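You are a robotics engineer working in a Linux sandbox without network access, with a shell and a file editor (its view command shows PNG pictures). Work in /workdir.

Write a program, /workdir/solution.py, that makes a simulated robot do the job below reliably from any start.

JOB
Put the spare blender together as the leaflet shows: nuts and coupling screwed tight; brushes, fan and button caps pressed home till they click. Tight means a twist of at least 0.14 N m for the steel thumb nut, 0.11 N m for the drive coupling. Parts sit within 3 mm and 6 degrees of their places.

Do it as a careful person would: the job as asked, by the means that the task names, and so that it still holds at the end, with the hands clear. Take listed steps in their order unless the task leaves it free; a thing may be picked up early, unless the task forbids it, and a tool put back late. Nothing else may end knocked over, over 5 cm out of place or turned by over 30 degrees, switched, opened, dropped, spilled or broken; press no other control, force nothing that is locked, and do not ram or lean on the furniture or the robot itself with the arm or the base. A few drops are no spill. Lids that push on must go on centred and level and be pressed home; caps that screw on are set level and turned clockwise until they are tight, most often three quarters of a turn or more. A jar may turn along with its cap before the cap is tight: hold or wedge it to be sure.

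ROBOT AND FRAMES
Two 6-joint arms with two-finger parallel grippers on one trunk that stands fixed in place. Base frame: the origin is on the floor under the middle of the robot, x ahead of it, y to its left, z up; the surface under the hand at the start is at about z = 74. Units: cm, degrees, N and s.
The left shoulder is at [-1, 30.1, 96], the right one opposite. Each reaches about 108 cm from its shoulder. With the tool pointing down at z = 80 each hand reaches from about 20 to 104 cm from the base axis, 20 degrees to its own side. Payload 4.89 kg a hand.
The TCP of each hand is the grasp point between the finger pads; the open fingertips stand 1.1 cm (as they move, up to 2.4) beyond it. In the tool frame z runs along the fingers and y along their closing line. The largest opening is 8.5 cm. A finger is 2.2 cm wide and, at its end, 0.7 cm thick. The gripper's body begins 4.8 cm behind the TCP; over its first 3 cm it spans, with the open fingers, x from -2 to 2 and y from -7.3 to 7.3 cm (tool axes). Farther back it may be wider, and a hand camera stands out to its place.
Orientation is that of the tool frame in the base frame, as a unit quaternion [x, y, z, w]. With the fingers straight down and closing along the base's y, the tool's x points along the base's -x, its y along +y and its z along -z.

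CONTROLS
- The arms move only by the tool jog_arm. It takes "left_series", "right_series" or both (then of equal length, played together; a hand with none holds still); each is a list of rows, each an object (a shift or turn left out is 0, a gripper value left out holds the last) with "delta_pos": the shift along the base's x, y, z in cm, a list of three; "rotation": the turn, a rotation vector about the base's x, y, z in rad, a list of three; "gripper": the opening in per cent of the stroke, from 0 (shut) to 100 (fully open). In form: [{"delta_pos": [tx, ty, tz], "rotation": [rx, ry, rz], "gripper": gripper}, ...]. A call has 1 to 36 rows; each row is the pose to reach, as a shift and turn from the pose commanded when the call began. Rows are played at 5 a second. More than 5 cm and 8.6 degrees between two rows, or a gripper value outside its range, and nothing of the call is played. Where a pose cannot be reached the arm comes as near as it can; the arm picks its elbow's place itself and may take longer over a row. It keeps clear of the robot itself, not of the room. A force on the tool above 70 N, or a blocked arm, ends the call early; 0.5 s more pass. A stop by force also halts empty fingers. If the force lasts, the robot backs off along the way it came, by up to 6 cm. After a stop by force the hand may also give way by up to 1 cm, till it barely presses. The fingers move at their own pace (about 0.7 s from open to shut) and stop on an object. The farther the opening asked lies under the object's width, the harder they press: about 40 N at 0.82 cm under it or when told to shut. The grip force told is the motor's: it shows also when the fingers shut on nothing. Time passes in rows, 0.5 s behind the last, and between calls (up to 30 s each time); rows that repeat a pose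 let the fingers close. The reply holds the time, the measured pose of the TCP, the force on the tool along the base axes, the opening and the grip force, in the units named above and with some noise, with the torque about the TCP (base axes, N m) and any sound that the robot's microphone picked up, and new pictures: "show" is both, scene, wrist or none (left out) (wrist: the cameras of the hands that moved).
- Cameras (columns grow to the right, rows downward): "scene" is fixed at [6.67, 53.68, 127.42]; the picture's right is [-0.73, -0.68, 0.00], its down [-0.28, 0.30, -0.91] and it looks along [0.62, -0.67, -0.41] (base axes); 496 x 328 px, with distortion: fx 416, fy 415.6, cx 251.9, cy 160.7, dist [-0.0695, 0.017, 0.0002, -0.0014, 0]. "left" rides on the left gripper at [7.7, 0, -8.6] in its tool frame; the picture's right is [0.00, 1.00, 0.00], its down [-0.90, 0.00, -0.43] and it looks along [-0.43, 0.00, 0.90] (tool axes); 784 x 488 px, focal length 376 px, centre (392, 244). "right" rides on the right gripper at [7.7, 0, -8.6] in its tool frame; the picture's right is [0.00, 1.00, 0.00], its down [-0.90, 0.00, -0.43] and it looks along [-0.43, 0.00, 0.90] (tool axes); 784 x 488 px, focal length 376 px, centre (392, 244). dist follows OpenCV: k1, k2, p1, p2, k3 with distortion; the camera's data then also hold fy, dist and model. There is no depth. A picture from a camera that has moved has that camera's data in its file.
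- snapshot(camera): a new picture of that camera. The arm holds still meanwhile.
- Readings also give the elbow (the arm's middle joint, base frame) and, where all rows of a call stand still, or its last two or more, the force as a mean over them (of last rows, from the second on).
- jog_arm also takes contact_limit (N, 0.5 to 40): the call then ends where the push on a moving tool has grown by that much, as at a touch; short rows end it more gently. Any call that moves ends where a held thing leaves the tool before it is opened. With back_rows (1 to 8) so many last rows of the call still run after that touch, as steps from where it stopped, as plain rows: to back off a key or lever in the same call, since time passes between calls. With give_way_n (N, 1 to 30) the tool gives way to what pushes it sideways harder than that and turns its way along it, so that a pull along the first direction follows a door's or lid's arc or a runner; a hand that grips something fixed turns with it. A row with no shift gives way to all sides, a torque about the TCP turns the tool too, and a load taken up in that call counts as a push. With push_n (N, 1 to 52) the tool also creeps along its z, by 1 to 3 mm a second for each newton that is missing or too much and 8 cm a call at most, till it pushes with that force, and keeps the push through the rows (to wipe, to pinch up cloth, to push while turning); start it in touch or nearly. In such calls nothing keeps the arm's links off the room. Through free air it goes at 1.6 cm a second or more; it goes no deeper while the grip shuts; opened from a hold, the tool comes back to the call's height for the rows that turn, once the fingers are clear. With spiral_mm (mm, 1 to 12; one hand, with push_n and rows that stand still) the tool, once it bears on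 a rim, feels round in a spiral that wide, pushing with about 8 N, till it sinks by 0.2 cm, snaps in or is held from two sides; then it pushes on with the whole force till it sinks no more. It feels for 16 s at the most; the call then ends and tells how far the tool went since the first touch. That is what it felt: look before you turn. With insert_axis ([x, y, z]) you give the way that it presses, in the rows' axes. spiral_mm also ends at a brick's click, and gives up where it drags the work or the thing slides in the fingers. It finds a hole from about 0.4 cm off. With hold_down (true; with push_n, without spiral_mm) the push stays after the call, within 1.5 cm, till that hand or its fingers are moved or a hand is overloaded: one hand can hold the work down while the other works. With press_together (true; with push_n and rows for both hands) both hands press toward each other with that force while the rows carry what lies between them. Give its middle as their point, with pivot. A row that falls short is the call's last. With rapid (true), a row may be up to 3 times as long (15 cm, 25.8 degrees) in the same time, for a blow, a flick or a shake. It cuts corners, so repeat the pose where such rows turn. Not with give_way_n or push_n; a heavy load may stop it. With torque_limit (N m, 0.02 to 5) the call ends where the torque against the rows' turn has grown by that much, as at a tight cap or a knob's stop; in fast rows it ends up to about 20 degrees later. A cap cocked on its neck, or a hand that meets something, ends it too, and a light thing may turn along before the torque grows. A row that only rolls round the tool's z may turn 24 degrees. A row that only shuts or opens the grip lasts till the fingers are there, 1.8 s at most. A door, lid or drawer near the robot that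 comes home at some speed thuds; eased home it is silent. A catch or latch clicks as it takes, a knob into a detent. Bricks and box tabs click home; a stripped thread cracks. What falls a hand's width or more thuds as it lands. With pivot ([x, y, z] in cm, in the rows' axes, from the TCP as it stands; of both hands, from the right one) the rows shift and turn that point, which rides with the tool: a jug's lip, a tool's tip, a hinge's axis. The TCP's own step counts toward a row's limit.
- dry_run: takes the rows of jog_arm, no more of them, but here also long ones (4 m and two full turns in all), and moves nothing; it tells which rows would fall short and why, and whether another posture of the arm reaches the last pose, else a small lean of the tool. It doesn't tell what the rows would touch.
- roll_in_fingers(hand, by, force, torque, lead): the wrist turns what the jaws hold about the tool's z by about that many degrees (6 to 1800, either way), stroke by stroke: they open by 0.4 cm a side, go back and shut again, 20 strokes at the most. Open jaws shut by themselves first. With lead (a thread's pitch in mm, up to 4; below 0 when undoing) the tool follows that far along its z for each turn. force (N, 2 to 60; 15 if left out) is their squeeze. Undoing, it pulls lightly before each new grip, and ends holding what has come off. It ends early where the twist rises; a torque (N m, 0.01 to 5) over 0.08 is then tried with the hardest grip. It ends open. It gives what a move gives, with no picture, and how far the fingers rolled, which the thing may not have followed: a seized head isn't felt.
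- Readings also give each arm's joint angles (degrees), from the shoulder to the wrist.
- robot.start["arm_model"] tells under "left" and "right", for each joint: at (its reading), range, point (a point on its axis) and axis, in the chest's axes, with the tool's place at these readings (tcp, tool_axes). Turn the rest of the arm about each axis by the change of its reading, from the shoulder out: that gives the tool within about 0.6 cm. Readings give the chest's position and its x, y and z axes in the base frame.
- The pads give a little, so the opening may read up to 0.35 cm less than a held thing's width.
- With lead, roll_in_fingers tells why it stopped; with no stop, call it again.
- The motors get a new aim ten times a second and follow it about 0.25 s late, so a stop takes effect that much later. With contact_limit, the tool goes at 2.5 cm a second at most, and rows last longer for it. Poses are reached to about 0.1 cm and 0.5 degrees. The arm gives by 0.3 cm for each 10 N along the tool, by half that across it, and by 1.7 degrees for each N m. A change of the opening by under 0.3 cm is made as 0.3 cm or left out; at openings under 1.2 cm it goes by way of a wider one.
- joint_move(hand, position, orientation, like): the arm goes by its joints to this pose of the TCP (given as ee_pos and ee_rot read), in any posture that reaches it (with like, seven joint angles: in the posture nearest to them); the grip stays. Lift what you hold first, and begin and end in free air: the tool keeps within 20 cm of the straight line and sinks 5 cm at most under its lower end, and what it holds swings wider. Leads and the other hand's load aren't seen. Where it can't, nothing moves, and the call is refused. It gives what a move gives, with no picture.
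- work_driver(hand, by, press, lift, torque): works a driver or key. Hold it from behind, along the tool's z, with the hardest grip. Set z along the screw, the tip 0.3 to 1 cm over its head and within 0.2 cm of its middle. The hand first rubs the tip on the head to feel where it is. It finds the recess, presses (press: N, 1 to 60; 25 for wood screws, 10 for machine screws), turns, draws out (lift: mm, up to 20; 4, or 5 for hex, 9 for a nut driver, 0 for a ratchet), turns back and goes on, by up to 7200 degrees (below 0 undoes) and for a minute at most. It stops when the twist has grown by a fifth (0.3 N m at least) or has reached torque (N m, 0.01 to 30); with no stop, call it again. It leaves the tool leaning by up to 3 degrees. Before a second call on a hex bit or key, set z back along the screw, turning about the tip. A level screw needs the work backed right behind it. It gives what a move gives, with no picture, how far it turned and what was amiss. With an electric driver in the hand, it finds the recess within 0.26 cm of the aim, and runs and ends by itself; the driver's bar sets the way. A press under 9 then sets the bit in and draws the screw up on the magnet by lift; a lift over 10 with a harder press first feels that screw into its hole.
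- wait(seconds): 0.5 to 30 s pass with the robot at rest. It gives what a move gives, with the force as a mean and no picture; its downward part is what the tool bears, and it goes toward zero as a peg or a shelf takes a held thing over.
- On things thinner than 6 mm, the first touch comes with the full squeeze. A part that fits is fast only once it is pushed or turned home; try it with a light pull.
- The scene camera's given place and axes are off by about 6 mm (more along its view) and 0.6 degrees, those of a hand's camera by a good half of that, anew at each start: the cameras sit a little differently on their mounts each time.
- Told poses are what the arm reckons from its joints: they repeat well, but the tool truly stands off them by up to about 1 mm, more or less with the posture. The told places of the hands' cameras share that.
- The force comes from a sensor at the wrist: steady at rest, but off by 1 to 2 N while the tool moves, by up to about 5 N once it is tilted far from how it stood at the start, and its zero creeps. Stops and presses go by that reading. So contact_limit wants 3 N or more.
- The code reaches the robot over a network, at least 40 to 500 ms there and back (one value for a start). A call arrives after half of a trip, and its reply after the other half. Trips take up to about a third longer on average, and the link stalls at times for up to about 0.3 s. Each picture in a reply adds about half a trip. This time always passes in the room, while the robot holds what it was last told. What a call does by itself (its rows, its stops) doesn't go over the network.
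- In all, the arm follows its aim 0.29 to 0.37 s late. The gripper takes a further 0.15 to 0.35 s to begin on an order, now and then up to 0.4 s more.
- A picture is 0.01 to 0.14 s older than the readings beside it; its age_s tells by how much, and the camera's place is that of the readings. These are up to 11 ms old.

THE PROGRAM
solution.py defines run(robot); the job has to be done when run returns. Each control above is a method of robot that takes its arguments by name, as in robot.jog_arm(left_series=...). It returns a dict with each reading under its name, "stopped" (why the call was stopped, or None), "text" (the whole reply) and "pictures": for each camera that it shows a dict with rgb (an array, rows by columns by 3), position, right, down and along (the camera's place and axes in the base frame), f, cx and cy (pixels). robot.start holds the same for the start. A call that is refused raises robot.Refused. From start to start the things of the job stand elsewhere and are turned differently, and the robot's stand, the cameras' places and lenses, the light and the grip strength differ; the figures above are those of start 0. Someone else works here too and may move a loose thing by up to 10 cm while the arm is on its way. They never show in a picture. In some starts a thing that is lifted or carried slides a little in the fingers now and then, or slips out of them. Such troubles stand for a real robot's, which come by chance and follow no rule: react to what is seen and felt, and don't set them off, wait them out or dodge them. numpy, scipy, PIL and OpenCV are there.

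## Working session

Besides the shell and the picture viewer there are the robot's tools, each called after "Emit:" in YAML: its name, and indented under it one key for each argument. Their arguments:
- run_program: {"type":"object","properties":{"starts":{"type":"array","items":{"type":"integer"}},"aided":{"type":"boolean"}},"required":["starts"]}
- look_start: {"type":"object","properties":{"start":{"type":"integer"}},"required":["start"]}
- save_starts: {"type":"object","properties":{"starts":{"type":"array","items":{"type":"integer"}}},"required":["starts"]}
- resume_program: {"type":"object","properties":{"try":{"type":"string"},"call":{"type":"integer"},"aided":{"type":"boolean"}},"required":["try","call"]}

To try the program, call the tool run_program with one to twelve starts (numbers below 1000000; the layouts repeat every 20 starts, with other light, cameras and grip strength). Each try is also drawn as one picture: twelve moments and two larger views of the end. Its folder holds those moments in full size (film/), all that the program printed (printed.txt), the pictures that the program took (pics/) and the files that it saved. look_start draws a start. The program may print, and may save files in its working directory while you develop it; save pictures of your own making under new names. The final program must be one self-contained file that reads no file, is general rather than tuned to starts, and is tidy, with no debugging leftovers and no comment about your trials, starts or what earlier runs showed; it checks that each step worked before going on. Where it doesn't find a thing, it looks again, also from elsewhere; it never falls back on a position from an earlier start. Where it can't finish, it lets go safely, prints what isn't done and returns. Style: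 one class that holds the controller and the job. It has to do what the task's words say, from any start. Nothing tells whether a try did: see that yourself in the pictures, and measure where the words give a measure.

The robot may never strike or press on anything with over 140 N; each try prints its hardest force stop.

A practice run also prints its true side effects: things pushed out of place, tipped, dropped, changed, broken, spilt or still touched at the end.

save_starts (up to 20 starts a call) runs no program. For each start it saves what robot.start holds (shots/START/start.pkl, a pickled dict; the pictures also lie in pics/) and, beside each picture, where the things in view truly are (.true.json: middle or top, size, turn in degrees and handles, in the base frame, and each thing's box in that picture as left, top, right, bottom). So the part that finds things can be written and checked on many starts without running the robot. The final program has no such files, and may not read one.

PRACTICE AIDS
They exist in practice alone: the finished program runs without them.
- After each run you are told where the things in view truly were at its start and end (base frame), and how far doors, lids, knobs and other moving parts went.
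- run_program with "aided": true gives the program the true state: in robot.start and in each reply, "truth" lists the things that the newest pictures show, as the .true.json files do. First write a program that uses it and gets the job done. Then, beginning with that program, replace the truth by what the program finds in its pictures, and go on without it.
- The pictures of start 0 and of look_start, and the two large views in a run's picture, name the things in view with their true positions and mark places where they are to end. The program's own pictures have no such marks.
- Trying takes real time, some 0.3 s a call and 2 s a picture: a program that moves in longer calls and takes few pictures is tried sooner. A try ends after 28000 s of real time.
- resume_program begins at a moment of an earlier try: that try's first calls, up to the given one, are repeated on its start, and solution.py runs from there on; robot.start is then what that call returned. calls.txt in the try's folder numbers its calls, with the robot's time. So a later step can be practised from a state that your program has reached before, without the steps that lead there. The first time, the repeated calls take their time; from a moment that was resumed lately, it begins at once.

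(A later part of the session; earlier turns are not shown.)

```bash
cd /workdir && sed -n 440,862p final/solution.py
```

```text
    def __init__(self, robot):
        self.robot = robot
        self.state = dict(robot.start)
        self.mount_error = {hand: np.eye(4) for hand in HANDS}
        self.wood = {}
        self.things = []
        self.decoys = []
        self.plate = None
        self.load = None
        self.clicked = False
        self.scans = 0
        self.wall = self.front = self.leaflet = self.middle = self.border = self.vacant = self.parked = None

    # ---- pictures ----

    def view_of(self, picture, hand, tool, width):
        told = frame(picture['position'])
        told[:3, :3] = Rotation.from_matrix(np.c_[picture['right'], picture['down'], picture['along']]).as_matrix()
        mixed = cv2.GaussianBlur(picture['rgb'].astype(np.float32), (0, 0), 0.7) @ MIX
        view = Record(hand=hand, told=told, focal=picture['f'], centre=np.array([picture['cx'], picture['cy']]) - 0.5,
                      mixed=mixed, edges=edge_field(mixed), clear=np.full(mixed.shape[:2], 255, np.uint8), held=[])
        for pixels in self.project(view, carry(tool, corners(finger_solids(width)))):
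            cv2.fillConvexPoly(view.clear, cv2.convexHull(pixels.clip(-5000, 5000).astype(np.int32)), 0)
        view.clear = cv2.erode(view.clear, np.ones((9, 9), np.uint8), borderValue=0)
        return view

    def camera(self, view):
        return view.told @ self.mount_error[view.hand]

    def project(self, view, points):
        local = carry(inverse(self.camera(view)), points)
        return local[..., :2] / np.maximum(local[..., 2:], 1e-3) * view.focal + view.centre

    def unhidden(self, view, points, bodies):
        seen = sample(view.clear, self.project(view, points)) > 127
        for solids, pose in [*bodies, *view.held]:
            seen[seen] = np.isinf(cast(solids, pose, points[seen], self.camera(view)[None, :3, 3], 2))
        return seen

    def contour(self, view, bodies, screens=(), spacing=4.0):
        eye = self.camera(view)[:3, 3]
        points, ways = [], []
        for solids, pose in bodies:
            at, way = outline(solids, carry(inverse(pose), eye), spacing * norm(eye - pose[:3, 3]) / view.focal)
            points.append(carry(pose, at))
            ways.append(way @ pose[:3, :3].T)
        points, ways = np.vstack(points), np.vstack(ways)
        keep = norm(np.cross(points - eye, ways), axis=1) > 0.3 * norm(points - eye, axis=1)
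        keep[keep] = self.unhidden(view, points[keep], [*bodies, *screens])
        return points[keep], ways[keep]

    def normals(self, view, points, ways):
        pixels = self.project(view, points)
        along = self.project(view, points + 0.01 * ways) - pixels
        return pixels, along[..., ::-1] * (-1, 1) / (norm(along, axis=-1, keepdims=True) + 1e-12)

    def edge_match(self, view, points, ways, field):
        pixels, normal = self.normals(view, points, ways)
        field = sample(field, pixels)
        return field[..., 0] * (normal[..., 0] ** 2 - normal[..., 1] ** 2) + field[..., 1] * 2 * normal.prod(-1)

    def mark_match(self, views, kind, pose, screens):
        """How well a thing's holes, the board's black block or a tipped housing's vents show; a third if turned away."""
        tipped = kind == 'housing' and abs(pose[2, 2]) < 0.9
        rims = SHAPES['vents' if tipped else kind].copy()
        rims[:, 7] *= (0, 1, 0) if kind == 'board' else rims[:, 8]
        matches = []
        for view in views:
            eye = carry(inverse(pose), self.camera(view)[:3, 3])
            if kind == 'board' or tipped or abs(eye[2]) > 0.28 * norm(eye):
                matches += list(self.edge_match(view, *self.contour(view, [(rims, pose)], screens), view.edges))
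        return (sum(matches) + 2) / (len(matches) + 6)

    def shades_at(self, view, points):
        return shade_of(sample(view.mixed, self.project(view, points))) - self.wood[view.hand]

    def shadow(self, view, solids, pose):
        """How much darker than elsewhere the table is around a thing."""
        middle, _, size = bounds(solids)
        ring = rim(size + 1, size + 1, size + 1, 0.5)[0]
        shades = self.shades_at(view, carry(pose, middle) + np.c_[ring.real, ring.imag, np.zeros(len(ring))])
        return np.clip(-np.median(np.r_[shades[likeness(shades, 0) > 0.3, 0], 0, 0, 0]), 0, 0.8)

    def paint_match(self, views, solids, pose, screens):
        found = []
        for view in views:
            points, paints = patches(solids, pose, self.camera(view)[:3, 3])
            seen = self.unhidden(view, points, screens)
            shades, shadow = self.shades_at(view, points[seen]), self.shadow(view, solids, pose)
            found.append(np.maximum(likeness(shades, paints[seen]), likeness(shades + (shadow, 0, 0), paints[seen])))
        found = np.hstack(found)
        return found.sum() / (len(found) + 1)

    def overlap(self, views, kind, pose, screens):
        """How well the shape of a thing covers what is not bare table around it."""
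        middle, _, size = bounds(SHAPES[kind])
        line = np.linspace(-size - 0.8, size + 0.8, 26)
        grid = np.array([cell for cell in product(line, line) if norm(cell) < size + 0.8])
        common = either = 0
        for view in views:
            eye = self.camera(view)[:3, 3]
            points = carry(pose, middle) + grid @ np.linalg.svd((carry(pose, middle) - eye)[None])[2][1:]
            points = points[self.unhidden(view, points, ())]
            for solids, place in screens:
                if norm(place[:2, 3] - pose[:2, 3]) < 25:
                    points = points[np.isinf(cast(solids, place, eye[None], 2 * points - eye))]
            foreign = np.clip(norm(self.shades_at(view, points)[:, 1:] / (0.07, 0.09), axis=1) - 1.5, 0, 1)
            inside = np.isfinite(cast(SHAPES[kind], pose, eye[None], 2 * points - eye))
            common, either = common + (foreign * inside).sum(), either + np.maximum(foreign, inside).sum()
        return (common + 7) / (either + 10)

    @staticmethod
    def nearest_edges(view, pixels, normal, span):
        steps = np.arange(-span - 1.5, span + 1.6, 0.5)
        line = pixels[:, None] + normal[:, None] * steps[:, None]
        across = normal[:, None, ::-1] * (-1, 1)
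        profile = sum(sample(view.mixed, line + k * across) for k in (-1, 0, 1)) / 3
        slope = norm(profile[:, 2:] - profile[:, :-2], axis=2)
        strength = slope[:, 1:-1] / (profile[:, 2:-2, 0] + 25)
        peaks = (slope[:, 1:-1] >= slope[:, :-2]) & (slope[:, 1:-1] > slope[:, 2:])
        merit = np.sqrt(strength) * peaks * np.exp(-(steps[2:-2] / span) ** 2)
        index, best = np.arange(len(pixels)), merit.argmax(1)
        before, here, after = (slope[index, best + k] for k in range(3))
        offset = steps[2 + best] + 0.25 * np.clip((before - after) / np.minimum(before - 2 * here + after, -1e-6), -1, 1)
        return offset, np.clip((strength[index, best] - 0.015) / 0.08, 0, 1) * peaks[index, best]

    def fit(self, views, bodies, pose, doubt, screens=(), spans=(5, 3, 2, 1.5), axes=np.eye(3), calibrate=False):
        """Lays the edges of bodies, given relative to the pose, on those of the views.

        The doubt tells how far the pose may be off along and about the axes."""
        stiffness = 1 / np.r_[doubt, MOUNT_DOUBT if calibrate else []] ** 2
        total = np.zeros(len(stiffness))
        for number, span in enumerate(spans):
            if number in (0, 2):
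                placed = [(solids, pose @ offset) for solids, offset in bodies]
                contours = [self.contour(view, placed, screens) for view in views]
                contours = [(carry(inverse(pose), points), ways @ pose[:3, :3]) for points, ways in contours]
            rows, offsets, weights = [], [], []
            for view, (points, ways) in zip(views, contours):
                points, camera = carry(pose, points), self.camera(view)
                pixels, normal = self.normals(view, points, ways @ pose[:3, :3].T)
                offset, weight = self.nearest_edges(view, pixels, normal, span)
                local = carry(inverse(camera), points)
                pull = np.c_[normal, -(normal * local[:, :2]).sum(1) / local[:, 2]] * view.focal / local[:, 2:]
                world = pull @ camera[:3, :3].T
                row = [world @ axes, np.radians(np.cross(points - pose[:3, 3], world)) @ axes]
                rows.append(np.hstack(row + [-pull, -np.radians(np.cross(local, pull))] * calibrate))
                offsets.append(offset)
                weights.append(weight / max(1.0, np.sqrt(len(weight) / 20)))
            rows, offsets, weights = np.vstack(rows), np.hstack(offsets), np.hstack(weights)
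            step = np.zeros(len(total))
            for scale in np.geomspace(span, max(0.5, span / 5), 6):
                robust = 2 * weights / (1 + ((rows @ step - offsets) / scale) ** 2)
                information = rows.T * robust @ rows + np.diag(stiffness)
                step = np.linalg.solve(information, rows.T @ (robust * offsets) - stiffness * total)
            total += step
            pose = shifted(turned(pose, axes @ step[3:6]), axes @ step[:3])
            if calibrate:
                self.mount_error[views[0].hand] = self.mount_error[views[0].hand] @ frame(step[6:9], step[9:])
        matches = np.hstack([self.edge_match(view, carry(pose, points), ways @ pose[:3, :3].T, view.edges)
                             for view, (points, ways) in zip(views, contours)])
        return Record(pose=pose, match=matches.sum() / (len(matches) + 3), count=len(matches))

    def sweep(self, view, bodies, pose, radius, yaws=(0,), screens=()):
        """The pose on a level grid around the given one whose edges match best."""
        step = max(2.0 * norm(self.camera(view)[:3, 3] - pose[:3, 3]) / view.focal, radius / 12)
        line = np.arange(-int(radius / step), int(radius / step) + 1) * step
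        shifts = np.array(list(product(line, line, [0])))
        field = cv2.GaussianBlur(view.edges, (0, 0), 1.5)
        best = -9, pose
        for yaw in yaws:
            trial = turned(pose, (0, 0, yaw))
            points, ways = self.contour(view, [(solids, trial @ offset) for solids, offset in bodies], screens, 6)
            scores = self.edge_match(view, points + shifts[:, None], ways, field).sum(1) / (len(points) + 3)
            if scores.max() > best[0]:
                best = scores.max(), shifted(trial, shifts[scores.argmax()])
        return best[1]

    def chart(self, views, low, high, floor=TABLE):
        """Top views of the area between two corners, one for each level over the floor: mean edges and shades."""
        shape = tuple(np.ceil((np.array(high) - low) / CELL).astype(int))
        x, y = np.array(low, float)[:, None, None] + CELL * np.indices(shape)
        chart = Record(low=np.array(low, float), shape=shape, x=x, y=y, floor=floor, edges=[], shades=[], maps={},
                       bare=np.zeros(shape))
        for level in LEVELS:
            total = np.zeros((*shape, 6), np.float32)
            plane = np.array([[0, CELL / 2, low[0] - CELL / 4], [CELL / 2, 0, low[1] - CELL / 4],
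                              [0, 0, floor + level], [0, 0, 1]])
            for view in views:
                lens = np.array([[view.focal, 0, view.centre[0]], [0, view.focal, view.centre[1]], [0, 0, 1]])
                warp = lens @ inverse(self.camera(view))[:3] @ plane
                mixed, clear = (cv2.warpPerspective(image, warp, (2 * shape[1], 2 * shape[0]),
                                                    flags=cv2.INTER_LINEAR | cv2.WARP_INVERSE_MAP)
                                for image in (view.mixed, view.clear))
                edges, mixed, clear = (cv2.resize(image, shape[::-1], interpolation=cv2.INTER_AREA)
                                       for image in (edge_field(mixed), mixed, clear))
                shade, eye = shade_of(mixed) - self.wood[view.hand], self.camera(view)[:2, 3]
                weight = (clear > 252) / (1 + ((x - eye[0]) ** 2 + (y - eye[1]) ** 2) / 20 ** 2) ** 2
                total += np.dstack([edges, shade, np.ones(shape, np.float32)]) * weight[..., None].astype(np.float32)
                if level == LEVELS[0]:
                    chart.bare = np.maximum(chart.bare, likeness(shade, 0) * (clear > 252))
            total /= total[..., 5:] + 1e-3
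            chart.edges.append(cv2.GaussianBlur(total[..., :2], (0, 0), 0.6))
            chart.shades.append(total[..., 2:5])
        return chart

    @staticmethod
    def evidence(chart, level, feature):
        """A chart's map of edges in one of eight directions, or of a paint (features from 8 on), with a border."""
        if (level, feature) not in chart.maps:
            angle = 2 * np.pi * feature / 8
            found = (likeness(chart.shades[level], feature - 8) if feature >= 8
                     else chart.edges[level] @ np.array([np.cos(angle), -np.sin(angle)], np.float32))
            chart.maps[level, feature] = np.pad(found, 48)
        return chart.maps[level, feature]

    def spot(self, chart, kind, tilt, count, allowed=True):
        """The likeliest poses of a thing on a chart, each with its score."""
        points, angles, spots, paints = template(kind, tilt)
        period = 360 if tilt % 180 else KINDS[kind].period
        yaws = np.arange(0, period, min(15, 45 / bounds(SHAPES[kind])[1] + 0.4)) if period else [0]
        places = np.vstack([points, spots])
        levels = np.abs(places[:, 2:] - LEVELS).argmin(1)
        rows, columns = chart.shape
        best, turns = np.zeros(chart.shape, np.float32), np.zeros(chart.shape)
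        for yaw in yaws:
            cells = np.round(carry(spin(yaw), places)[:, :2] / CELL).astype(int) + 48
            features = np.r_[np.round((angles + np.radians(yaw)) * 8 / np.pi).astype(int) % 8, paints + 8]
            sums = np.zeros((2, rows, columns), np.float32)
            for (row, column), level, feature in zip(cells, levels, features):
                sums[int(feature >= 8)] += self.evidence(chart, level, feature)[row:row + rows, column:column + columns]
            score = np.sqrt(sums[0].clip(0) * sums[1] / (len(points) * len(spots))) * allowed
            turns[score > best] = yaw
            np.maximum(best, score, best)
        found = []
        for _ in range(count):
            cell = np.unravel_index(best.argmax(), best.shape)
            place = frame((chart.x[cell], chart.y[cell], chart.floor), (0, 0, turns[cell]))
            found.append((best[cell], place @ stance(kind, tilt)))
            best[np.hypot(chart.x - chart.x[cell], chart.y - chart.y[cell]) < 1.2 * bounds(SHAPES[kind])[1] + 0.7] = 0
        return found

    # ---- finding things ----

    def bodies(self, without=None):
        return [(SHAPES[thing.kind], thing.pose) for thing in self.things if thing is not without and not thing.lost]

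    def add(self, kind, pose):
        self.things.append(Record(kind=kind, pose=pose, lost=False, sure=False, fallen=False, seat=False, barred=[]))
        return self.things[-1]

    def examine(self, views, kind, pose, radius, screens=(), depth=0.03):
        """Fits a thing that rests near the pose to the views, of which the first counts most."""
        solids = SHAPES[kind]
        lying = abs(pose[2, 2]) < 0.9
        turn = min(8, 40 / bounds(solids)[1]) if lying or KINDS[kind].period else 0.01
        tilt = 3 if kind == 'board' else 0.1
        middle = frame(carry(pose, bounds(solids)[0]))
        body = [(solids, inverse(middle) @ pose)]
        if radius:
            middle = self.sweep(views[0], body, middle, radius, (0, -turn / 2, turn / 2) if turn > 1 else (0,), screens)
        if lying and kind == 'board':
            middle, depth = self.fit(views, body, middle, (1, 1, 1, 15, 15, 10), screens, (14, 12, 10, 8, 6)).pose, 0.3
        found = self.fit(views, body, middle, (0.5, 0.5, depth, tilt, tilt, turn), screens)
        found.pose = found.pose @ body[0][1]
        found.paint = self.paint_match(views, solids, found.pose, screens)
        return found

    def examine_askew(self, views, kind, seen, screens):
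        """Betters the fit of a thing that may rest askew on others, by guesses that stray from the best one so far."""
        middle = frame(carry(seen.pose, bounds(SHAPES[kind])[0]))
        body = [(SHAPES[kind], inverse(middle) @ seen.pose)]
        best = Record(pose=middle, match=self.examine(views, kind, seen.pose, 0, screens).match + 0.1)
        for stray in np.random.default_rng(0).normal(size=(60, 6)) * (1.2, 1.2, 1.2, 8, 8, 8):
            guess = shifted(turned(best.pose, stray[3:]), stray[:3])
            found = self.fit(views, body, guess, (1, 1, 1, 10, 10, 10), screens, (30, 24, 18, 12, 8, 5, 3, 2))
            if found.match > best.match and norm(found.pose[:3, 3] - middle[:3, 3]) < 6:
                best = found
        return self.examine(views, kind, best.pose @ body[0][1], 0, screens)

    def best_views(self, views, kind, pose, screens, count=2):
        shown = [len(self.contour(view, [(SHAPES[kind], pose)], screens)[0]) * (1.0 if view.hand == 'right' else 0.7)
                 for view in views]
        order = np.argsort(shown)[::-1]
        return [views[i] for i in order if views[i].hand == views[order[0]].hand][:count]

    @staticmethod
    def other_stances(kind, pose):
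        """The other ways in which a thing may stand or lie at the same place."""
        middle, tilts = bounds(SHAPES[kind])[0], KINDS[kind].tilts
        if kind == 'board':
            stride = 90 if abs(pose[2, 2]) < 0.9 else 180 if pose[2, 3] > TABLE + 10 else 360
            turns = list(product((0, 180), range(0, 360, stride)))[1:]
            return [pose @ frame(middle, (0, 0, face)) @ frame(turn=(turn, 0, 0)) @ frame(-middle) for face, turn in turns]
        if kind == 'housing':
            upward = np.eye(3)[np.abs(pose[2, :3]).argmax()]
            return [pose @ frame(middle, 180 * upward) @ frame(-middle)] if abs(pose[2, 2]) < 0.9 else []
        foot = (*carry(pose, middle)[:2], carry(pose, skin(kind))[:, 2].min())
        return [frame(foot, (0, 0, yaw)) @ stance(kind, tilt)
                for tilt in tilts if len(tilts) > 1 for yaw in range(0, 360, 20 if tilt == 90 else 360)]

    def recognise(self, views, kind, seen, screens, bias=1.0):
        """The likeliest of a fit and those in which the thing stands or lies otherwise at the same place."""
        others = self.other_stances(kind, seen.pose)
        options = [seen] + [self.examine(views, kind, pose, 1.2, screens, 0.1) for pose in others]
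        for option in options:
            sunk = max(0, TABLE - 0.25 - carry(option.pose, skin(kind))[:, 2].min())
            option.score = (np.cbrt(option.match * option.paint * self.overlap(views, kind, option.pose, screens))
                            * (0.8 + 0.6 * self.mark_match(views, kind, option.pose, screens)) / (1 + sunk))
        return max(options, key=lambda option: option.score * (bias if option.pose[:3, 2] @ seen.pose[:3, 2] > 0.9 else 1))

    def room_on(self, chart, without=None):
        """How far each cell of the chart lies from the known things that stand on its floor."""
        free, cells = np.ones(chart.shape, np.uint8), np.dstack([chart.x, chart.y, np.full(chart.shape, chart.floor + 0.3)])
        for solids, pose in self.bodies(without):
            near = norm(cells[..., :2] - pose[:2, 3], axis=2) < 2 * bounds(solids)[2]
            free[near] &= distance(solids[solids[:, 8] == 0], carry(inverse(pose), cells[near])) > 0.1
        return cv2.distanceTransform(free, cv2.DIST_L2, 3) * CELL

    def beside_others(self, chart, kind, host=None):
        """The cells of a chart where known things leave room for one of this kind."""
        return (self.room_on(chart, host) > 0.6 * SHAPES[kind][:, 2:4].max(0).min()) | (kind == 'board')

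    def seek(self, views, chart, kind, tilts, count, allowed):
        """Things of a kind that the views show at allowed cells of the chart, the surest first."""
        found, screens = [], self.bodies()
        for tilt in tilts:
            for score, pose in self.spot(chart, kind, tilt, count + 2, allowed):
                if score > 0.12:
                    seen = self.examine(self.best_views(views, kind, pose, screens), kind, pose, 0.7, screens)
                    seen.score = np.sqrt(score * np.sqrt(max(seen.match, 0) * seen.paint))
                    found.append(seen)
        return sorted(found, key=lambda seen: -seen.score)

    def apart(self, kind, pose):
        """Tells whether a thing in this pose would be another one than those that are known."""
        middle = carry(pose, bounds(SHAPES[kind])[0])
        return all(distance(solids, carry(inverse(place), middle)) > -0.1
                   and norm(carry(place, bounds(solids)[0]) - middle) > 0.8 for solids, place in self.bodies())

    def gauge_wood(self, views):
        for hand in {view.hand for view in views}:
            pixels = [view.mixed[::4, ::4][view.clear[::4, ::4] > 0] for view in views if view.hand == hand]
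            shades = shade_of(np.vstack(pixels))
            self.wood[hand] = np.median(shades[(shades[:, 1] > 0.08) & (shades[:, 2] > 0.2)], axis=0)

    @staticmethod
    def table_on(chart):
        """The chart's bare wood, and the table that it outlines."""
        bare = cv2.morphologyEx((chart.bare > 0.3).astype(np.uint8), cv2.MORPH_OPEN, np.ones((5, 5), np.uint8))
        largest = max(cv2.findContours(bare, cv2.RETR_EXTERNAL, cv2.CHAIN_APPROX_SIMPLE)[0], key=cv2.contourArea)
        table = cv2.fillConvexPoly(np.zeros_like(bare), cv2.convexHull(largest), 1) > 0
        return (bare > 0) & table, table

    def find_bounds(self, chart, bare):
        """Where the table ends in front, at the wall on the right, and at the foot of the leaflet behind the plate."""
        row, column = np.round((self.plate.pose[:2, 3] - chart.low) / CELL).astype(int)
        reach = int(14 / CELL)
        across = bare[row - reach:row + reach].mean(0) > 0.15
        along = bare[:, column - reach:column + reach].mean(1) > 0.15
        self.wall = chart.low[1] + CELL * across.argmax() - 0.5
        self.front = chart.low[0] + CELL * along.argmax()
        self.leaflet = chart.low[0] + CELL * (row + reach + np.r_[along[row + reach:], False].argmin())
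        self.middle = self.plate.pose[1, 3]
        self.border = 2 * self.middle - self.wall + 1.5
        self.parked = {hand: hull(posture(hand, self.berth(hand)), self.berth(hand)) for hand in HANDS}

    def on_table(self, chart):
        """The cells of a chart that belong to this job's part of the table."""
        x, y = chart.x, chart.y
        off_leaflet = (x < self.leaflet) | (np.abs(y - self.middle) > 22)
        return off_leaflet & (x > self.front) & (y > self.wall) & (y < self.border)

    def may_lie(self, chart, host):
        """The cells of a chart where a thing can have come to rest: on the host, or on table that was bare."""
        if host:
            cells = np.dstack([chart.x, chart.y, np.full(chart.shape, chart.floor - 0.2)])
            return distance(SHAPES[host.kind][:1], carry(inverse(host.pose), cells)) < 0
        cells = np.dstack([chart.y - AREA[0][1], chart.x - AREA[0][0]]) / CELL
        return self.on_table(chart) & (sample(self.vacant, cells) > 0)

    def find_plate(self, views, chart):
        """Finds the plate, after the deck that looks much like it; tells whether both are there."""
        bare, table = self.table_on(chart)
        self.things = []
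        for kind in ('deck', 'plate'):
            found = self.seek(views, chart, kind, [0], 1, table & self.beside_others(chart, kind))
            if not found or found[0].score < 0.38:
                return False
            self.plate = self.add(kind, found[0].pose)
        self.find_bounds(chart, bare)
        return True

    def find_holder(self, views, board):
        """Finds the holder: under the board if that stands, else near its last place."""
        known = [thing for thing in self.things if thing.kind == 'holder']
        standing = board.pose[2, 2] > 0.9
        under = frame((*board.pose[:2, 3], TABLE), (0, 0, turn_of(board.pose)[2]))
        guess = under if standing or not known else known[0].pose
        screens = [] if standing else [(SHAPES['board'], board.pose)]
        views = self.best_views(views, 'holder', guess, screens)
        seen = self.examine(views, 'holder', guess, 0.7 if standing else 2, screens)
        if standing or not known or seen.match > 0.45:
            self.things = [thing for thing in self.things if thing.kind != 'holder']
            self.add('holder', seen.pose)

    def find_parts(self, views, chart):
        allowed = self.table_on(chart)[1] & self.on_table(chart)
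        for kind in (kind for kind in KINDS if kind not in ('deck', 'plate', 'holder')):
            free = allowed & self.beside_others(chart, kind)
            found = self.seek(views, chart, kind, [90 if kind == 'brush' else 0], KINDS[kind].count, free)
            for number in range(KINDS[kind].count):
                if number >= len(found) or found[number].score < 0.2:
                    self.add(kind, self.plate.pose).lost = True
                elif self.add(kind, found[number].pose).kind == 'board':
                    self.find_holder(views, self.things[-1])
        vacant = ((chart.bare > 0.2) | (self.room_on(chart) < 2)).astype(np.uint8)
        vacant = cv2.dilate(vacant, np.ones((3, 3), np.uint8))
        self.vacant = cv2.morphologyEx(vacant, cv2.MORPH_OPEN, np.ones((11, 11), np.uint8))

    # ---- moving ----

    def call(self, name, **arguments):
```

```bash
cd /workdir && sed -n 858,1335p final/solution.py
```

```text
        self.vacant = cv2.morphologyEx(vacant, cv2.MORPH_OPEN, np.ones((11, 11), np.uint8))

    # ---- moving ----

    def call(self, name, **arguments):
        try:
            reply = getattr(self.robot, name)(**arguments)
        except self.robot.Refused as refusal:
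            raise RuntimeError(f'a move was refused: {refusal}')
        self.state.update(reply)
        heard = ' '.join(line for line in reply['text'].splitlines() if line.startswith('heard'))
        self.clicked |= 'snap' in heard or 'click' in heard
        return reply

    def tool(self, hand):
        pose = frame(self.state[hand + '_ee_pos'])
        pose[:3, :3] = Rotation.from_quat(self.state[hand + '_ee_rot']).as_matrix()
        return pose

    def width(self, hand):
        return self.state[hand + '_width']

    def load_of(self, hand):
        return self.load if self.load and self.load.hand == hand else None

    def look(self, hand):
        picture = self.call('snapshot', camera=hand)['pictures'][hand]
        view = self.view_of(picture, hand, self.tool(hand), self.width(hand))
        if self.load_of(hand):
            view.held = [(SHAPES[self.load.thing.kind], self.tool(hand) @ self.load.hold)]
        return view

    def jog(self, hand, shifts, turns=None, opening=None, **options):
        rows = [{'delta_pos': [float(value) for value in shift]} for shift in shifts]
        for row, turn in zip(rows, turns or ()):
            row['rotation'] = np.radians(turn).tolist()
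        if opening is not None:
            rows[0]['gripper'] = float(np.clip(opening / 0.085, 0, 100))
        return self.call('jog_arm', **{hand + '_series': rows}, **options)

    def follow(self, hand, path, opening=None, **options):
        for first in range(0, len(path), 36):
            start, poses = self.tool(hand), path[first:first + 36]
            reply = self.jog(hand, [pose[:3, 3] - start[:3, 3] for pose in poses],
                             [turn_of(pose[:3, :3] @ start[:3, :3].T) for pose in poses], opening, **options)
            if reply['stopped']:
                raise RuntimeError(f'the {hand} hand was stopped on its way')
        if norm(self.tool(hand)[:3, 3] - path[-1][:3, 3]) > 1:
            raise RuntimeError(f'the {hand} hand fell short')

    def glide(self, hand, goal, opening=None, step=4.0, **options):
        self.follow(hand, route(hand, self.tool(hand), goal, step) + [goal], opening, **options)

    def nudge(self, hand, shift, step=1.0, **options):
        """A straight move from the commanded pose; tells why it was stopped, if it was."""
        count = int(np.clip(np.ceil(norm(shift) / step), 1, 36))
        return self.jog(hand, np.outer(np.arange(1, count + 1) / count, shift), **options)['stopped']

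    def settle(self, hand, goal):
        for gain in (0.7, 0.5, 0.5, 0.5, 0.5, 0.5):
            tool = self.tool(hand)
            shift, turn = goal[:3, 3] - tool[:3, 3], turn_of(goal[:3, :3] @ tool[:3, :3].T)
            if norm(shift[:2]) < 0.035 and abs(shift[2]) < 0.07 and norm(turn) < 0.4:
                break
            self.jog(hand, [gain * shift] * 2, [gain * turn] * 2)

    def grip(self, hand, opening):
        self.jog(hand, np.zeros((3, 3)), opening=opening)

    def gaps(self, hand, tool, width, skip=None, load=None):
        """The arm's posture and its room: to the wall or the parked arm, to the leaflet, then to the table and all else."""
        arm = posture(hand, tool)
        if not arm:
            return None, np.zeros(4)
        solids = hand_solids(width)
        outer = carry(tool, corners(solids).reshape(-1, 3))
        if load:
            outer = np.vstack([outer, carry(tool @ load.hold, skin(load.thing.kind))])
        x, y, z, radius = np.vstack([np.c_[outer, np.zeros(len(outer))], arm.balls + (0, 0, 0, 1)]).T
        beside = np.abs(y - self.middle) - 22
        mine, other = hull(arm, tool)[:, None], self.parked[OTHER[hand]]
        to_other = (norm(mine[..., :3] - other[:, :3], axis=2) - mine[..., 3] - other[:, 3]).min() - 6
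        gaps = [min((y - radius - self.wall).min(), to_other),
                (np.max([0.88 * (self.leaflet - x) + 0.47 * (z - TABLE), beside, z - TABLE - 27], axis=0) - radius).min(),
                (z - radius).min() - TABLE, max((np.maximum(self.border + 1 - y, z - TABLE - 8) - radius).min(), 0.3)]
        for thing in self.things:
            if thing is skip or thing.lost or norm(thing.pose[:2, 3] - tool[:2, 3]) > 36:
                continue
            points = carry(thing.pose, skin(thing.kind))
            local = carry(inverse(tool), points)
            near = (np.abs(local - (2.2, 0, -8)) < (10, 10, 13)).all(1)
            gaps.append(distance(solids, local[near]).min(initial=9))
            if tool[2, 2] > -0.97:
                gaps.append((norm(points[::3, None] - arm.balls[:, :3], axis=2) - arm.balls[:, 3]).min() - 1)
            if load:
                local, shape = carry(inverse(load.hold), local), SHAPES[load.thing.kind]
                middle, _, size = bounds(shape)
                near = norm(local - middle, axis=1) < size + 2
                gaps.append(distance(shape[shape[:, 8] == 0], local[near]).min(initial=9))
        return arm, np.array(gaps)

    def strain(self, hand, tool, width, skip=None):
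        """How awkward a pose of the hand is; infinite where it is out of reach or touches anything."""
        if tool[2, 2] > -0.45 or not posture(hand, raised(tool, 9)):
            return np.inf
        arm, gaps = self.gaps(hand, tool, width, skip)
        reached = arm and 14 < arm.bend < 150 and abs(arm.skew) <= 60 and abs(arm.roll) <= 168
        if not reached or gaps[0] < 0.5 or gaps.min() < 0.08:
            return np.inf
        return (10 * np.exp(-np.r_[gaps[1], gaps[3:]] / 0.4).sum() + 3 * np.exp(-gaps[0] / 3) + 2 * np.exp(-arm.bend / 25)
                + 0.4 * (arm.roll / 180) ** 4 + 4 * (1 + tool[2, 2]) + 3 * (hand == 'left'))

    def overpass(self, hand, stops, width):
        """A way over the stops that clears all below, with a load kept low; and how many of its poses can't be taken."""
        load = self.load_of(hand)

        def room(pose):
            return self.gaps(hand, pose, width, load and load.thing, load)

        path, heights = stops[:1] + [pose for pair in zip(stops, stops[1:]) for pose in route(hand, *pair, 3.2)], []
        beside = min(1.3, *(room(pose)[1][1] - 0.1 for pose in (path[0], path[-1])))
        for pose in path:
            high = not load and posture(hand, raised(pose, TABLE + 17 - pose[2, 3]))
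            least = max(0, TABLE + 14 - pose[2, 3]) if high else 0
            for lift in np.arange(least, least + 25):
                gaps = room(raised(pose, lift))[1]
                if gaps[1] >= beside and gaps[2:].min() >= 1.3:
                    break
            heights.append(pose[2, 3] + lift)
        apart = np.abs(np.subtract.outer(np.arange(len(path)), np.arange(len(path))))
        heights = (np.array(heights) - 2.5 * (apart - 1).clip(0)).max(1)
        over = [raised(pose, height - pose[2, 3]) for pose, height in zip(path, heights)]
        return over, sum(not arm or arm.bend < 5 or gaps[0] < 0.3 for arm, gaps in map(room, over))

    def travel(self, hand, goal, opening=None):
        """Takes the hand to the goal; nearer to the robot and farther from the wall where the straight way won't do."""
        start, width = self.tool(hand), max(self.width(hand), opening or 0)
        way, faults = self.overpass(hand, [start, goal], width)
        for limit in (80, 72, 64, 56):
            if faults:
                stops = [shifted(pose, (min(0, limit - pose[0, 3]), max(0, self.wall + 22 - pose[1, 3]), 0))
                         for pose in (start, goal)]
                detour = self.overpass(hand, [start, *stops, goal], width)
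                way, faults = min((way, faults), detour, key=lambda pair: pair[1])
        self.follow(hand, between(start, way[0], 3.0) + way + between(way[-1], goal, 2.5) + [goal], opening)

    def berth(self, hand):
        return pointing((42, 45 if hand == 'left' else self.wall + 25, 108))

    def park(self, hand):
        if norm(self.tool(hand)[:3, 3] - self.berth(hand)[:3, 3]) > 2:
            self.travel(hand, self.berth(hand))

    # ---- planning ----

    @staticmethod
    def edge_grasps(pose, leans):
        """Ways to take the board by its side edges when it lies back up: the pads level and no lower than the table."""
        face = pose @ frame(bounds(SHAPES['board'])[0], (0, 90, 0))
        slant = np.clip(np.arctan2(face[2, 1], face[2, 2]), -0.28, 0.28)
        face, width, found = face @ frame(turn=(-np.degrees(slant), 0, 0)), 6 * np.cos(slant) + 0.2 * np.sin(abs(slant)), []
        for lean, half, along in product(leans, (0, 180), (1.0, 1.8)):
            tool = face @ spin(half) @ pinch((np.sign(lean) * along, 0, -0.6 - 3 * np.sin(abs(slant))), 0, lean, width)
            pads = carry(tool, [(1.1 * i, (width / 2 + 0.7) * j, reach_of_tips(width)) for i in PAIR for j in PAIR])
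            back = max(0, TABLE - 0.03 - pads[:, 2].min()) / max(face[2, 2], 0.1)
            if back < 0.65:
                found.append((shifted(tool, back * face[:3, 2]), width))
        return found

    def grasps(self, kind, pose, leans):
        """Ways to take a resting thing: the tool's pose and the width between the pads."""
        spec, (middle, across, _) = KINDS[kind], bounds(SHAPES[kind])
        height, inverted, found = 2 * middle[2], pose[2, 2] < -0.9, []
        flipped = pose @ frame((0, 0, height), (180, 0, 0))
        if kind == 'housing' and abs(pose[2, 2]) < 0.6:
            for end, (x, y, way), half, lean in product((pose, flipped), spec.holds, (0, 180), leans):
                if lean > 0 and not x * y:
                    found.append((end @ pinch((x, y, spec.low), way + half, lean, spec.width), spec.width))
        elif kind in BULKY or abs(pose[2, 2]) > 0.9:
            for (x, y, way), lean, offset in product(spec.holds, leans, spec.offsets):
                for yaw in range(0, 360, 12) if way is None else (way, way + 180):
                    aside = frame((np.sign(lean) * (1.7 - across) if inverted else offset, 0, 0))
                    found.append(((flipped if inverted else pose) @ frame((x, y, spec.low), (0, 0, yaw)) @ aside
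                                  @ pinch((0, 0, 0), 0, lean, spec.width), spec.width))
        elif kind == 'board' and pose[2, 0] > 0:
            found = self.edge_grasps(pose, leans)
        elif kind == 'board':
            for lean, half in product(leans, (0, 180)):
                block = pose @ frame((-0.35, 1.58, 2.6 if lean else 2.15), (0, -90, 0))
                found.append((block @ spin(half) @ pinch((0, 0, 0), 0, lean, 1.6), 1.6))
        else:
            heading = np.degrees(np.arctan2(pose[1, 2], pose[0, 2]))
            for lean, half in product(leans, (0, 180)):
                neck = max(1.7, height - 0.43) if abs(lean) > 40 else max(height - 0.7, height / 2)
                point = carry(pose, (0, 0, neck)) - (0, 0, across - 0.13)
                found.append((pinch(point, heading + half, lean, spec.width), spec.width))
                if abs(lean) < 40:
                    point = carry(pose, middle) - (0, 0, across - 0.15)
                    found.append((pinch(point, heading + half + 90, lean, height), height))
        return found

    @staticmethod
    def makeshift_grasps(kind, pose):
        """Ways to get some hold of a thing that is hemmed in: aslant, off its middle or by its upper part."""
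        points, size = carry(pose, skin(kind)), bounds(SHAPES[kind])[1]
        middle, low = carry(pose, bounds(SHAPES[kind])[0]), points[:, 2].min()
        yaws = np.degrees(np.arctan2(pose[1, 2], pose[0, 2])) + np.arange(0, 360, 90 if kind == 'board' else 15)
        found = []
        for yaw, aside, height in product(yaws, np.linspace(-1.2, 1.2, 7), (low + 0.15, middle[2] - 0.25)):
            spot = pointing((*middle[:2], height), yaw)
            across = carry(inverse(spot), points)[:, 1]
            width, centre = np.ptp(across), (across.min() + across.max()) / 2
            for lean in LEANS if width < 7.5 else ():
                tool = pinch(carry(spot, (aside * size, centre, 0)), yaw, lean, width)
                x, y, z = carry(inverse(tool), points).T
                between_pads = (np.abs(x) < 0.95) & (z < reach_of_tips(width) - 0.15)
                if all((j * y[between_pads] > width / 2 - 0.08).any() for j in PAIR):
                    found.append((tool, width))
        return found

    def best_goal(self, hand, thing, hold, width, goals, cache=None):
        """Among poses for a held thing the one that suits the hand best, with its strain."""
        cache, best = {} if cache is None else cache, (np.inf, None)
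        for goal in goals:
            tool = goal @ inverse(hold)
            key = hand, (np.round(tool, 1) + 0.0).tobytes()
            if key not in cache:
                cache[key] = self.strain(hand, tool, max(width + 0.7, 1.4), thing)
            if cache[key] < best[0]:
                best = cache[key], goal
        return best

    def plan(self, thing, pose, goals, leans, hands):
        """The best way to take a thing from a pose to one of the goals, if any; without leans, by a makeshift grasp."""
        grasps = self.grasps(thing.kind, pose, leans) if leans else self.makeshift_grasps(thing.kind, pose)
        slack, picks = 1.4 if leans else 0.6, []
        for hand, (tool, width) in product(hands, grasps):
            hold = inverse(tool) @ pose
            if (goals[0] @ inverse(hold))[2, 2] < -0.45:
                lever = norm(carry(hold, bounds(SHAPES[thing.kind])[0])[:2])
                barred = sum(3 * (tool[:3, 1] @ old[:3, 1]) ** 4 + 8 * np.exp(-norm(turn_of(inverse(old) @ tool)) / 25)
                             for old in thing.barred)
                picks.append((self.strain(hand, tool, width + slack, thing) + 0.3 * lever + barred, hand, hold, width))
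        best, cache = None, {}
        for strain, hand, hold, width in sorted(picks, key=lambda pick: pick[0]):
            if strain >= (best.strain if best else np.inf):
                break
            more, goal = self.best_goal(hand, thing, hold, width, goals, cache)
            if strain + more < (best.strain if best else np.inf):
                best = Record(strain=strain + more, hand=hand, thing=thing, hold=hold, width=width, opening=width + slack,
                              makeshift=not leans, goals=goals, goal=goal)
        return best

    def open_spots(self, thing):
        """Places on the table within easy reach that have room for a thing, the best first."""
        across = min(bounds(SHAPES[thing.kind])[1], 7)
        spots = np.array(list(product(np.arange(max(self.front + across + 8, 38), self.leaflet - across - 3),
                                      np.arange(self.wall + 20, self.border - across - 3))))
        room = self.room_at(spots, thing) - across
        remote = (3 * norm(spots - HANDOVER[:2, 3], axis=1) if thing.kind == 'board'
                  else norm(spots - thing.pose[:2, 3], axis=1) + np.abs(spots[:, 1] - self.middle))
        merit = np.minimum(room, 6) - 0.05 * remote
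        for _ in range(5):
            best = merit.argmax()
            if room[best] > 1.5:
                yield spots[best]
            merit[norm(spots - spots[best], axis=1) < 8] = -np.inf

    def resting_places(self, thing, tilt):
        """Sets of poses in which a thing can be set down with this tilt, the best first."""
        flat = thing.kind == 'board' or thing.kind == 'housing' and tilt
        yaws = [spin(yaw) for yaw in range(0, 360, 360 if flat else 12)]
        if thing.kind in STANDS and not tilt:
            stand = self.find(STANDS[thing.kind])
            for y in (-2.4, 2.4) if thing.kind == 'brush' else (0,):
                hole = stand.pose @ frame((0, y, SHAPES[stand.kind][0, 6] - 0.7))
                if self.room_at(hole[None, :2, 3], thing, stand) > 1:
                    yield [hole @ yaw for yaw in yaws]
        elif tilt in KINDS[thing.kind].tilts:
            for spot, heading in product(self.open_spots(thing), range(0, 360, 45 if tilt % 180 else 360)):
                place = frame((*spot, TABLE + 1.4 * (tilt == 270)), (0, 0, heading)) @ stance(thing.kind, tilt)
                places = [place @ yaw for yaw in yaws if thing.kind not in BULKY or self.fits_in(thing, place @ yaw)]
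                if places:
                    yield places

    def fits_in(self, thing, pose):
        """Tells whether a thing in this pose stays on the table and off all others."""
        x, y, _ = carry(pose, skin(thing.kind)).T
        return self.on_table(Record(x=x + 1, y=y + 1)).all() and self.room_at(np.c_[x, y], thing).min() > 1

    def room_at(self, spots, *without):
        points = np.vstack([carry(thing.pose, skin(thing.kind))[:, :2] for thing in self.things
                            if not thing.lost and not any(thing is other for other in without)])
        return cKDTree(points).query(spots)[0]

    def rescue(self, thing):
        """A move that takes a hemmed-in thing out into the open, just as it lies."""
        foot = (*carry(thing.pose, bounds(SHAPES[thing.kind])[0])[:2], carry(thing.pose, skin(thing.kind))[:, 2].min())
        places = [frame((*spot, TABLE + 0.2), (0, 0, heading)) @ shifted(thing.pose, -np.array(foot))
                  for spot, heading in product(list(self.open_spots(thing))[:2], range(0, 360, 45))]
        return self.plan(thing, thing.pose, places, None, HANDS) if places and thing.kind not in BULKY else None

    def board_move(self, board, goals):
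        """The next move of the board. Where it lies flat, the left hand is to hand it over: that move has no goals."""
        if abs(board.pose[2, 2]) > 0.9:
            return (self.plan(board, board.pose, goals, (0,), ['right'])
                    or self.plan(board, board.pose, goals, LEANS, ['right']))
        plan = self.plan(board, board.pose, [board.pose], (0,), ['left'])
        if plan:
            plan.goals = None
        for places in () if plan else self.resting_places(board, 270 if board.pose[2, 0] > 0 else 90):
            if not plan and self.plan(board, places[0], places, (0,), ['left']):
                plan = self.plan(board, board.pose, places, LEANS, HANDS)
        return plan

    def next_move(self, thing, goals):
        """The move that takes a thing to one of the goals, or else to a place from which it can go on."""
        if thing.kind == 'board':
            return self.board_move(thing, goals)
        best = self.plan(thing, thing.pose, goals, (0,), ['right'])
        if best and best.strain < 6:
            return best
        stands = list(self.resting_places(thing, 0))
        for places in stands:
            for hand in HANDS:
                first = self.plan(thing, thing.pose, places, LEANS, [hand])
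                then = first and self.plan(thing, first.goal, goals, (0,), ['right'])
                if then:
                    first.strain += then.strain + 4
                    if not best or first.strain < best.strain:
                        best = first
                    break
            if best and best.strain < 14:
                break
        if best:
            return best
        useful = stands[:2]
        for tilt in (90, 180, 270):
            onward = useful[:8]
            for places in self.resting_places(thing, tilt):
                if any(self.plan(thing, places[0], target, LEANS, ['right']) for target in onward):
                    useful.append(places)
                    first = self.plan(thing, thing.pose, places, LEANS, HANDS)
                    if first:
                        first.strain += tilt / 2
                        return first
        return None

    # ---- the survey ----

    def scan(self, hand, stops):
        views = []
        for x, y, lean in stops:
            pose = pointing((x, y, 101), 0, lean)
            arm = posture(hand, pose)
            if arm and 12 < arm.bend < 145:
                self.glide(hand, pose, 8.5)
                views.append(self.look(hand))
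        return views

    def scan_table(self):
        """Views of the whole table by the left hand, then by the right one; each time from other places."""
        shift = (0, -6, 4)[self.scans % 3]
        self.scans += 1
        rows, (left, centre, right) = np.array([33, 44, 57, 71, 82]) + shift, np.array([12, -12, -35]) + abs(shift)
        self.glide('right', pointing((50, -35, 104)))
        views = self.scan('left', [(x, left, 0) for x in rows] + [(80 + shift, left, -20)])
        self.glide('left', self.berth('left'))
        return views + self.scan('right', [(x, right, 0) for x in rows] + [(80 + shift, y, -20) for y in (right, centre)]
                                 + [(x, centre, 0) for x in rows[::-1]])

    def align(self, views, doubt):
        """Measures on the plate how the views' camera sits on its mount: roughly from each view's own fit, then finely."""
        body, points, marks = [(SHAPES['plate'], np.eye(4))], skin('plate')[::25], []
        for view in views:
            guess = self.sweep(view, body, self.plate.pose, 2.5)
            seen = self.fit([view], body, guess, (1, 1, 1, 1, 1, 3), spans=(8, 6, 4, 3, 2))
            if seen.match > 0.45:
                marks.append((view, self.project(view, carry(seen.pose, points))))

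        def assume(values):
            self.mount_error[views[0].hand] = frame(values[6:9], values[9:])
            return self.plate.pose @ frame(values[:3], values[3:6])

        def misfit(values):
            placed = carry(assume(values), points)
            errors = [0.3 * (self.project(view, placed) - pixels).ravel() for view, pixels in marks]
            return np.hstack([values / np.r_[doubt, MOUNT_DOUBT], *errors])

        guess = assume(least_squares(misfit, np.zeros(12), loss='soft_l1').x)
        return self.fit(views, body, guess, doubt, spans=(8, 6, 4, 3, 2, 1.5), calibrate=True)

    def calibrate(self):
        """Measures the plate and the right hand's camera from several sides; tells whether the views agree."""
        views = []
        for yaw, lean in ((-80, 0), (0, -20), (0, 15), (80, 0), (80, -20)):
            pose = pointing(self.plate.pose[:3, 3] + (0, 0, 1.5), yaw, lean) @ frame((0, 0, -19))
            if np.isfinite(self.strain('right', pose, 8.5)):
                self.glide('right', pose)
                views.append(self.look('right'))
        if not views:
            return False
        for _ in range(2):
            found = self.align(views, (1, 1, 0.5, 0.05, 0.05, 5))
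            self.plate.pose = levelled(found.pose, TABLE)
        return found.match > 0.55

    def survey(self):
        for _ in range(3):
            views = self.scan_table()
            self.gauge_wood(views)
            if self.find_plate(views, self.chart(views, *AREA)) and self.calibrate():
                break
        else:
            raise RuntimeError('the base plate and the deck are not to be made out')
        self.plate.seat = True
        for _ in range(2):
            self.align([view for view in views if view.hand == 'left'], [0.01] * 6)
        self.find_parts(views, self.chart(views, *AREA))
        for thing in [thing for thing in self.things if thing.lost]:
            self.search(thing)

    def look_around(self, point):
        """Views from above of the table around a point."""
        hand = 'right' if posture('right', pointing((point[0] + 9, point[1] + 6, 100))) or point[1] < -5 else 'left'
        if hand == 'left':
            self.park('right')
        views = []
        for x, y in ((-4, -7), (-4, 7), (6, 7), (6, -7)):
            place = np.array([point[0] + x, max(point[1] + y, self.wall + 22), 97])
            poses = [pointing(place - (back, 0, 0), 0, -2 * back) for back in (0, 6, 12)]
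            pose = next((pose for pose in poses if np.isfinite(self.strain(hand, pose, 8.5))), None)
            if pose is not None:
                self.travel(hand, pose, 8.5)
                views.append(self.look(hand))
        self.park('left')
        return views

    def search_on(self, views, thing, host, wide):
        """Likely poses of a lost thing on the host, or on the table if there is no host."""
        kind, screens = thing.kind, self.bodies()
        floor, middle = host.pose[2, 3] + SHAPES[host.kind][0, 6] if host else TABLE, (host or thing).pose[:2, 3]
        chart = self.chart(views, *(AREA if wide and not host else (middle - 17, middle + 17)), floor)
        anywhere = not host and (kind == 'board' or kind in BULKY or wide and not thing.sure)
        allowed = self.on_table(chart) if anywhere else self.may_lie(chart, host)
        if kind not in BULKY:
            allowed &= self.beside_others(chart, kind, host)
        for taken_for, place in self.decoys:
            allowed &= (np.hypot(chart.x - place[0], chart.y - place[1]) > 1.5) | (taken_for != kind)
        found = []
        for seen in self.seek(views, chart, kind, KINDS[kind].tilts, 1, allowed)[:3]:
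            best = self.best_views(views, kind, seen.pose, screens, 3)
            seen = self.examine_askew(best, kind, seen, screens) if kind in BULKY else seen
            found.append(self.recognise(best, kind, seen, screens))
        return [seen for seen in found if kind in BULKY or self.apart(kind, seen.pose)]

    def search(self, thing):
        """Finds a thing that was moved or has fallen: first near its last place, then on the whole table."""
        deck, small, found = self.find('deck'), bounds(SHAPES[thing.kind])[2] < 3, []
        hosts = [host for host in [deck, self.find('block')] + [self.plate] * (not deck.seat) if small and not host.lost]
        if thing.kind in BULKY:
            hosts = [self.find('housing') if thing is deck and self.find('housing').seat else self.plate]
        for wide, enough in ((False, 0.58), (True, 0.45)):
            if wide:
                self.travel('right', pointing((50, -35, 104)))
            views = self.scan_table() if wide else self.look_around(thing.pose[:2, 3])
            for host in [None] + hosts if views else ():
                if wide or not host or norm(host.pose[:2, 3] - thing.pose[:2, 3]) < 18:
                    found += self.search_on(views, thing, host, wide)
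            best = max(found, key=lambda seen: seen.score, default=None)
            if best and best.score > enough:
                thing.pose, thing.lost, thing.sure, thing.fallen = best.pose, False, False, True
                if thing.kind == 'board':
                    self.find_holder(views, thing)
                return
        self.decoys = []

    def search_assembly(self):
```

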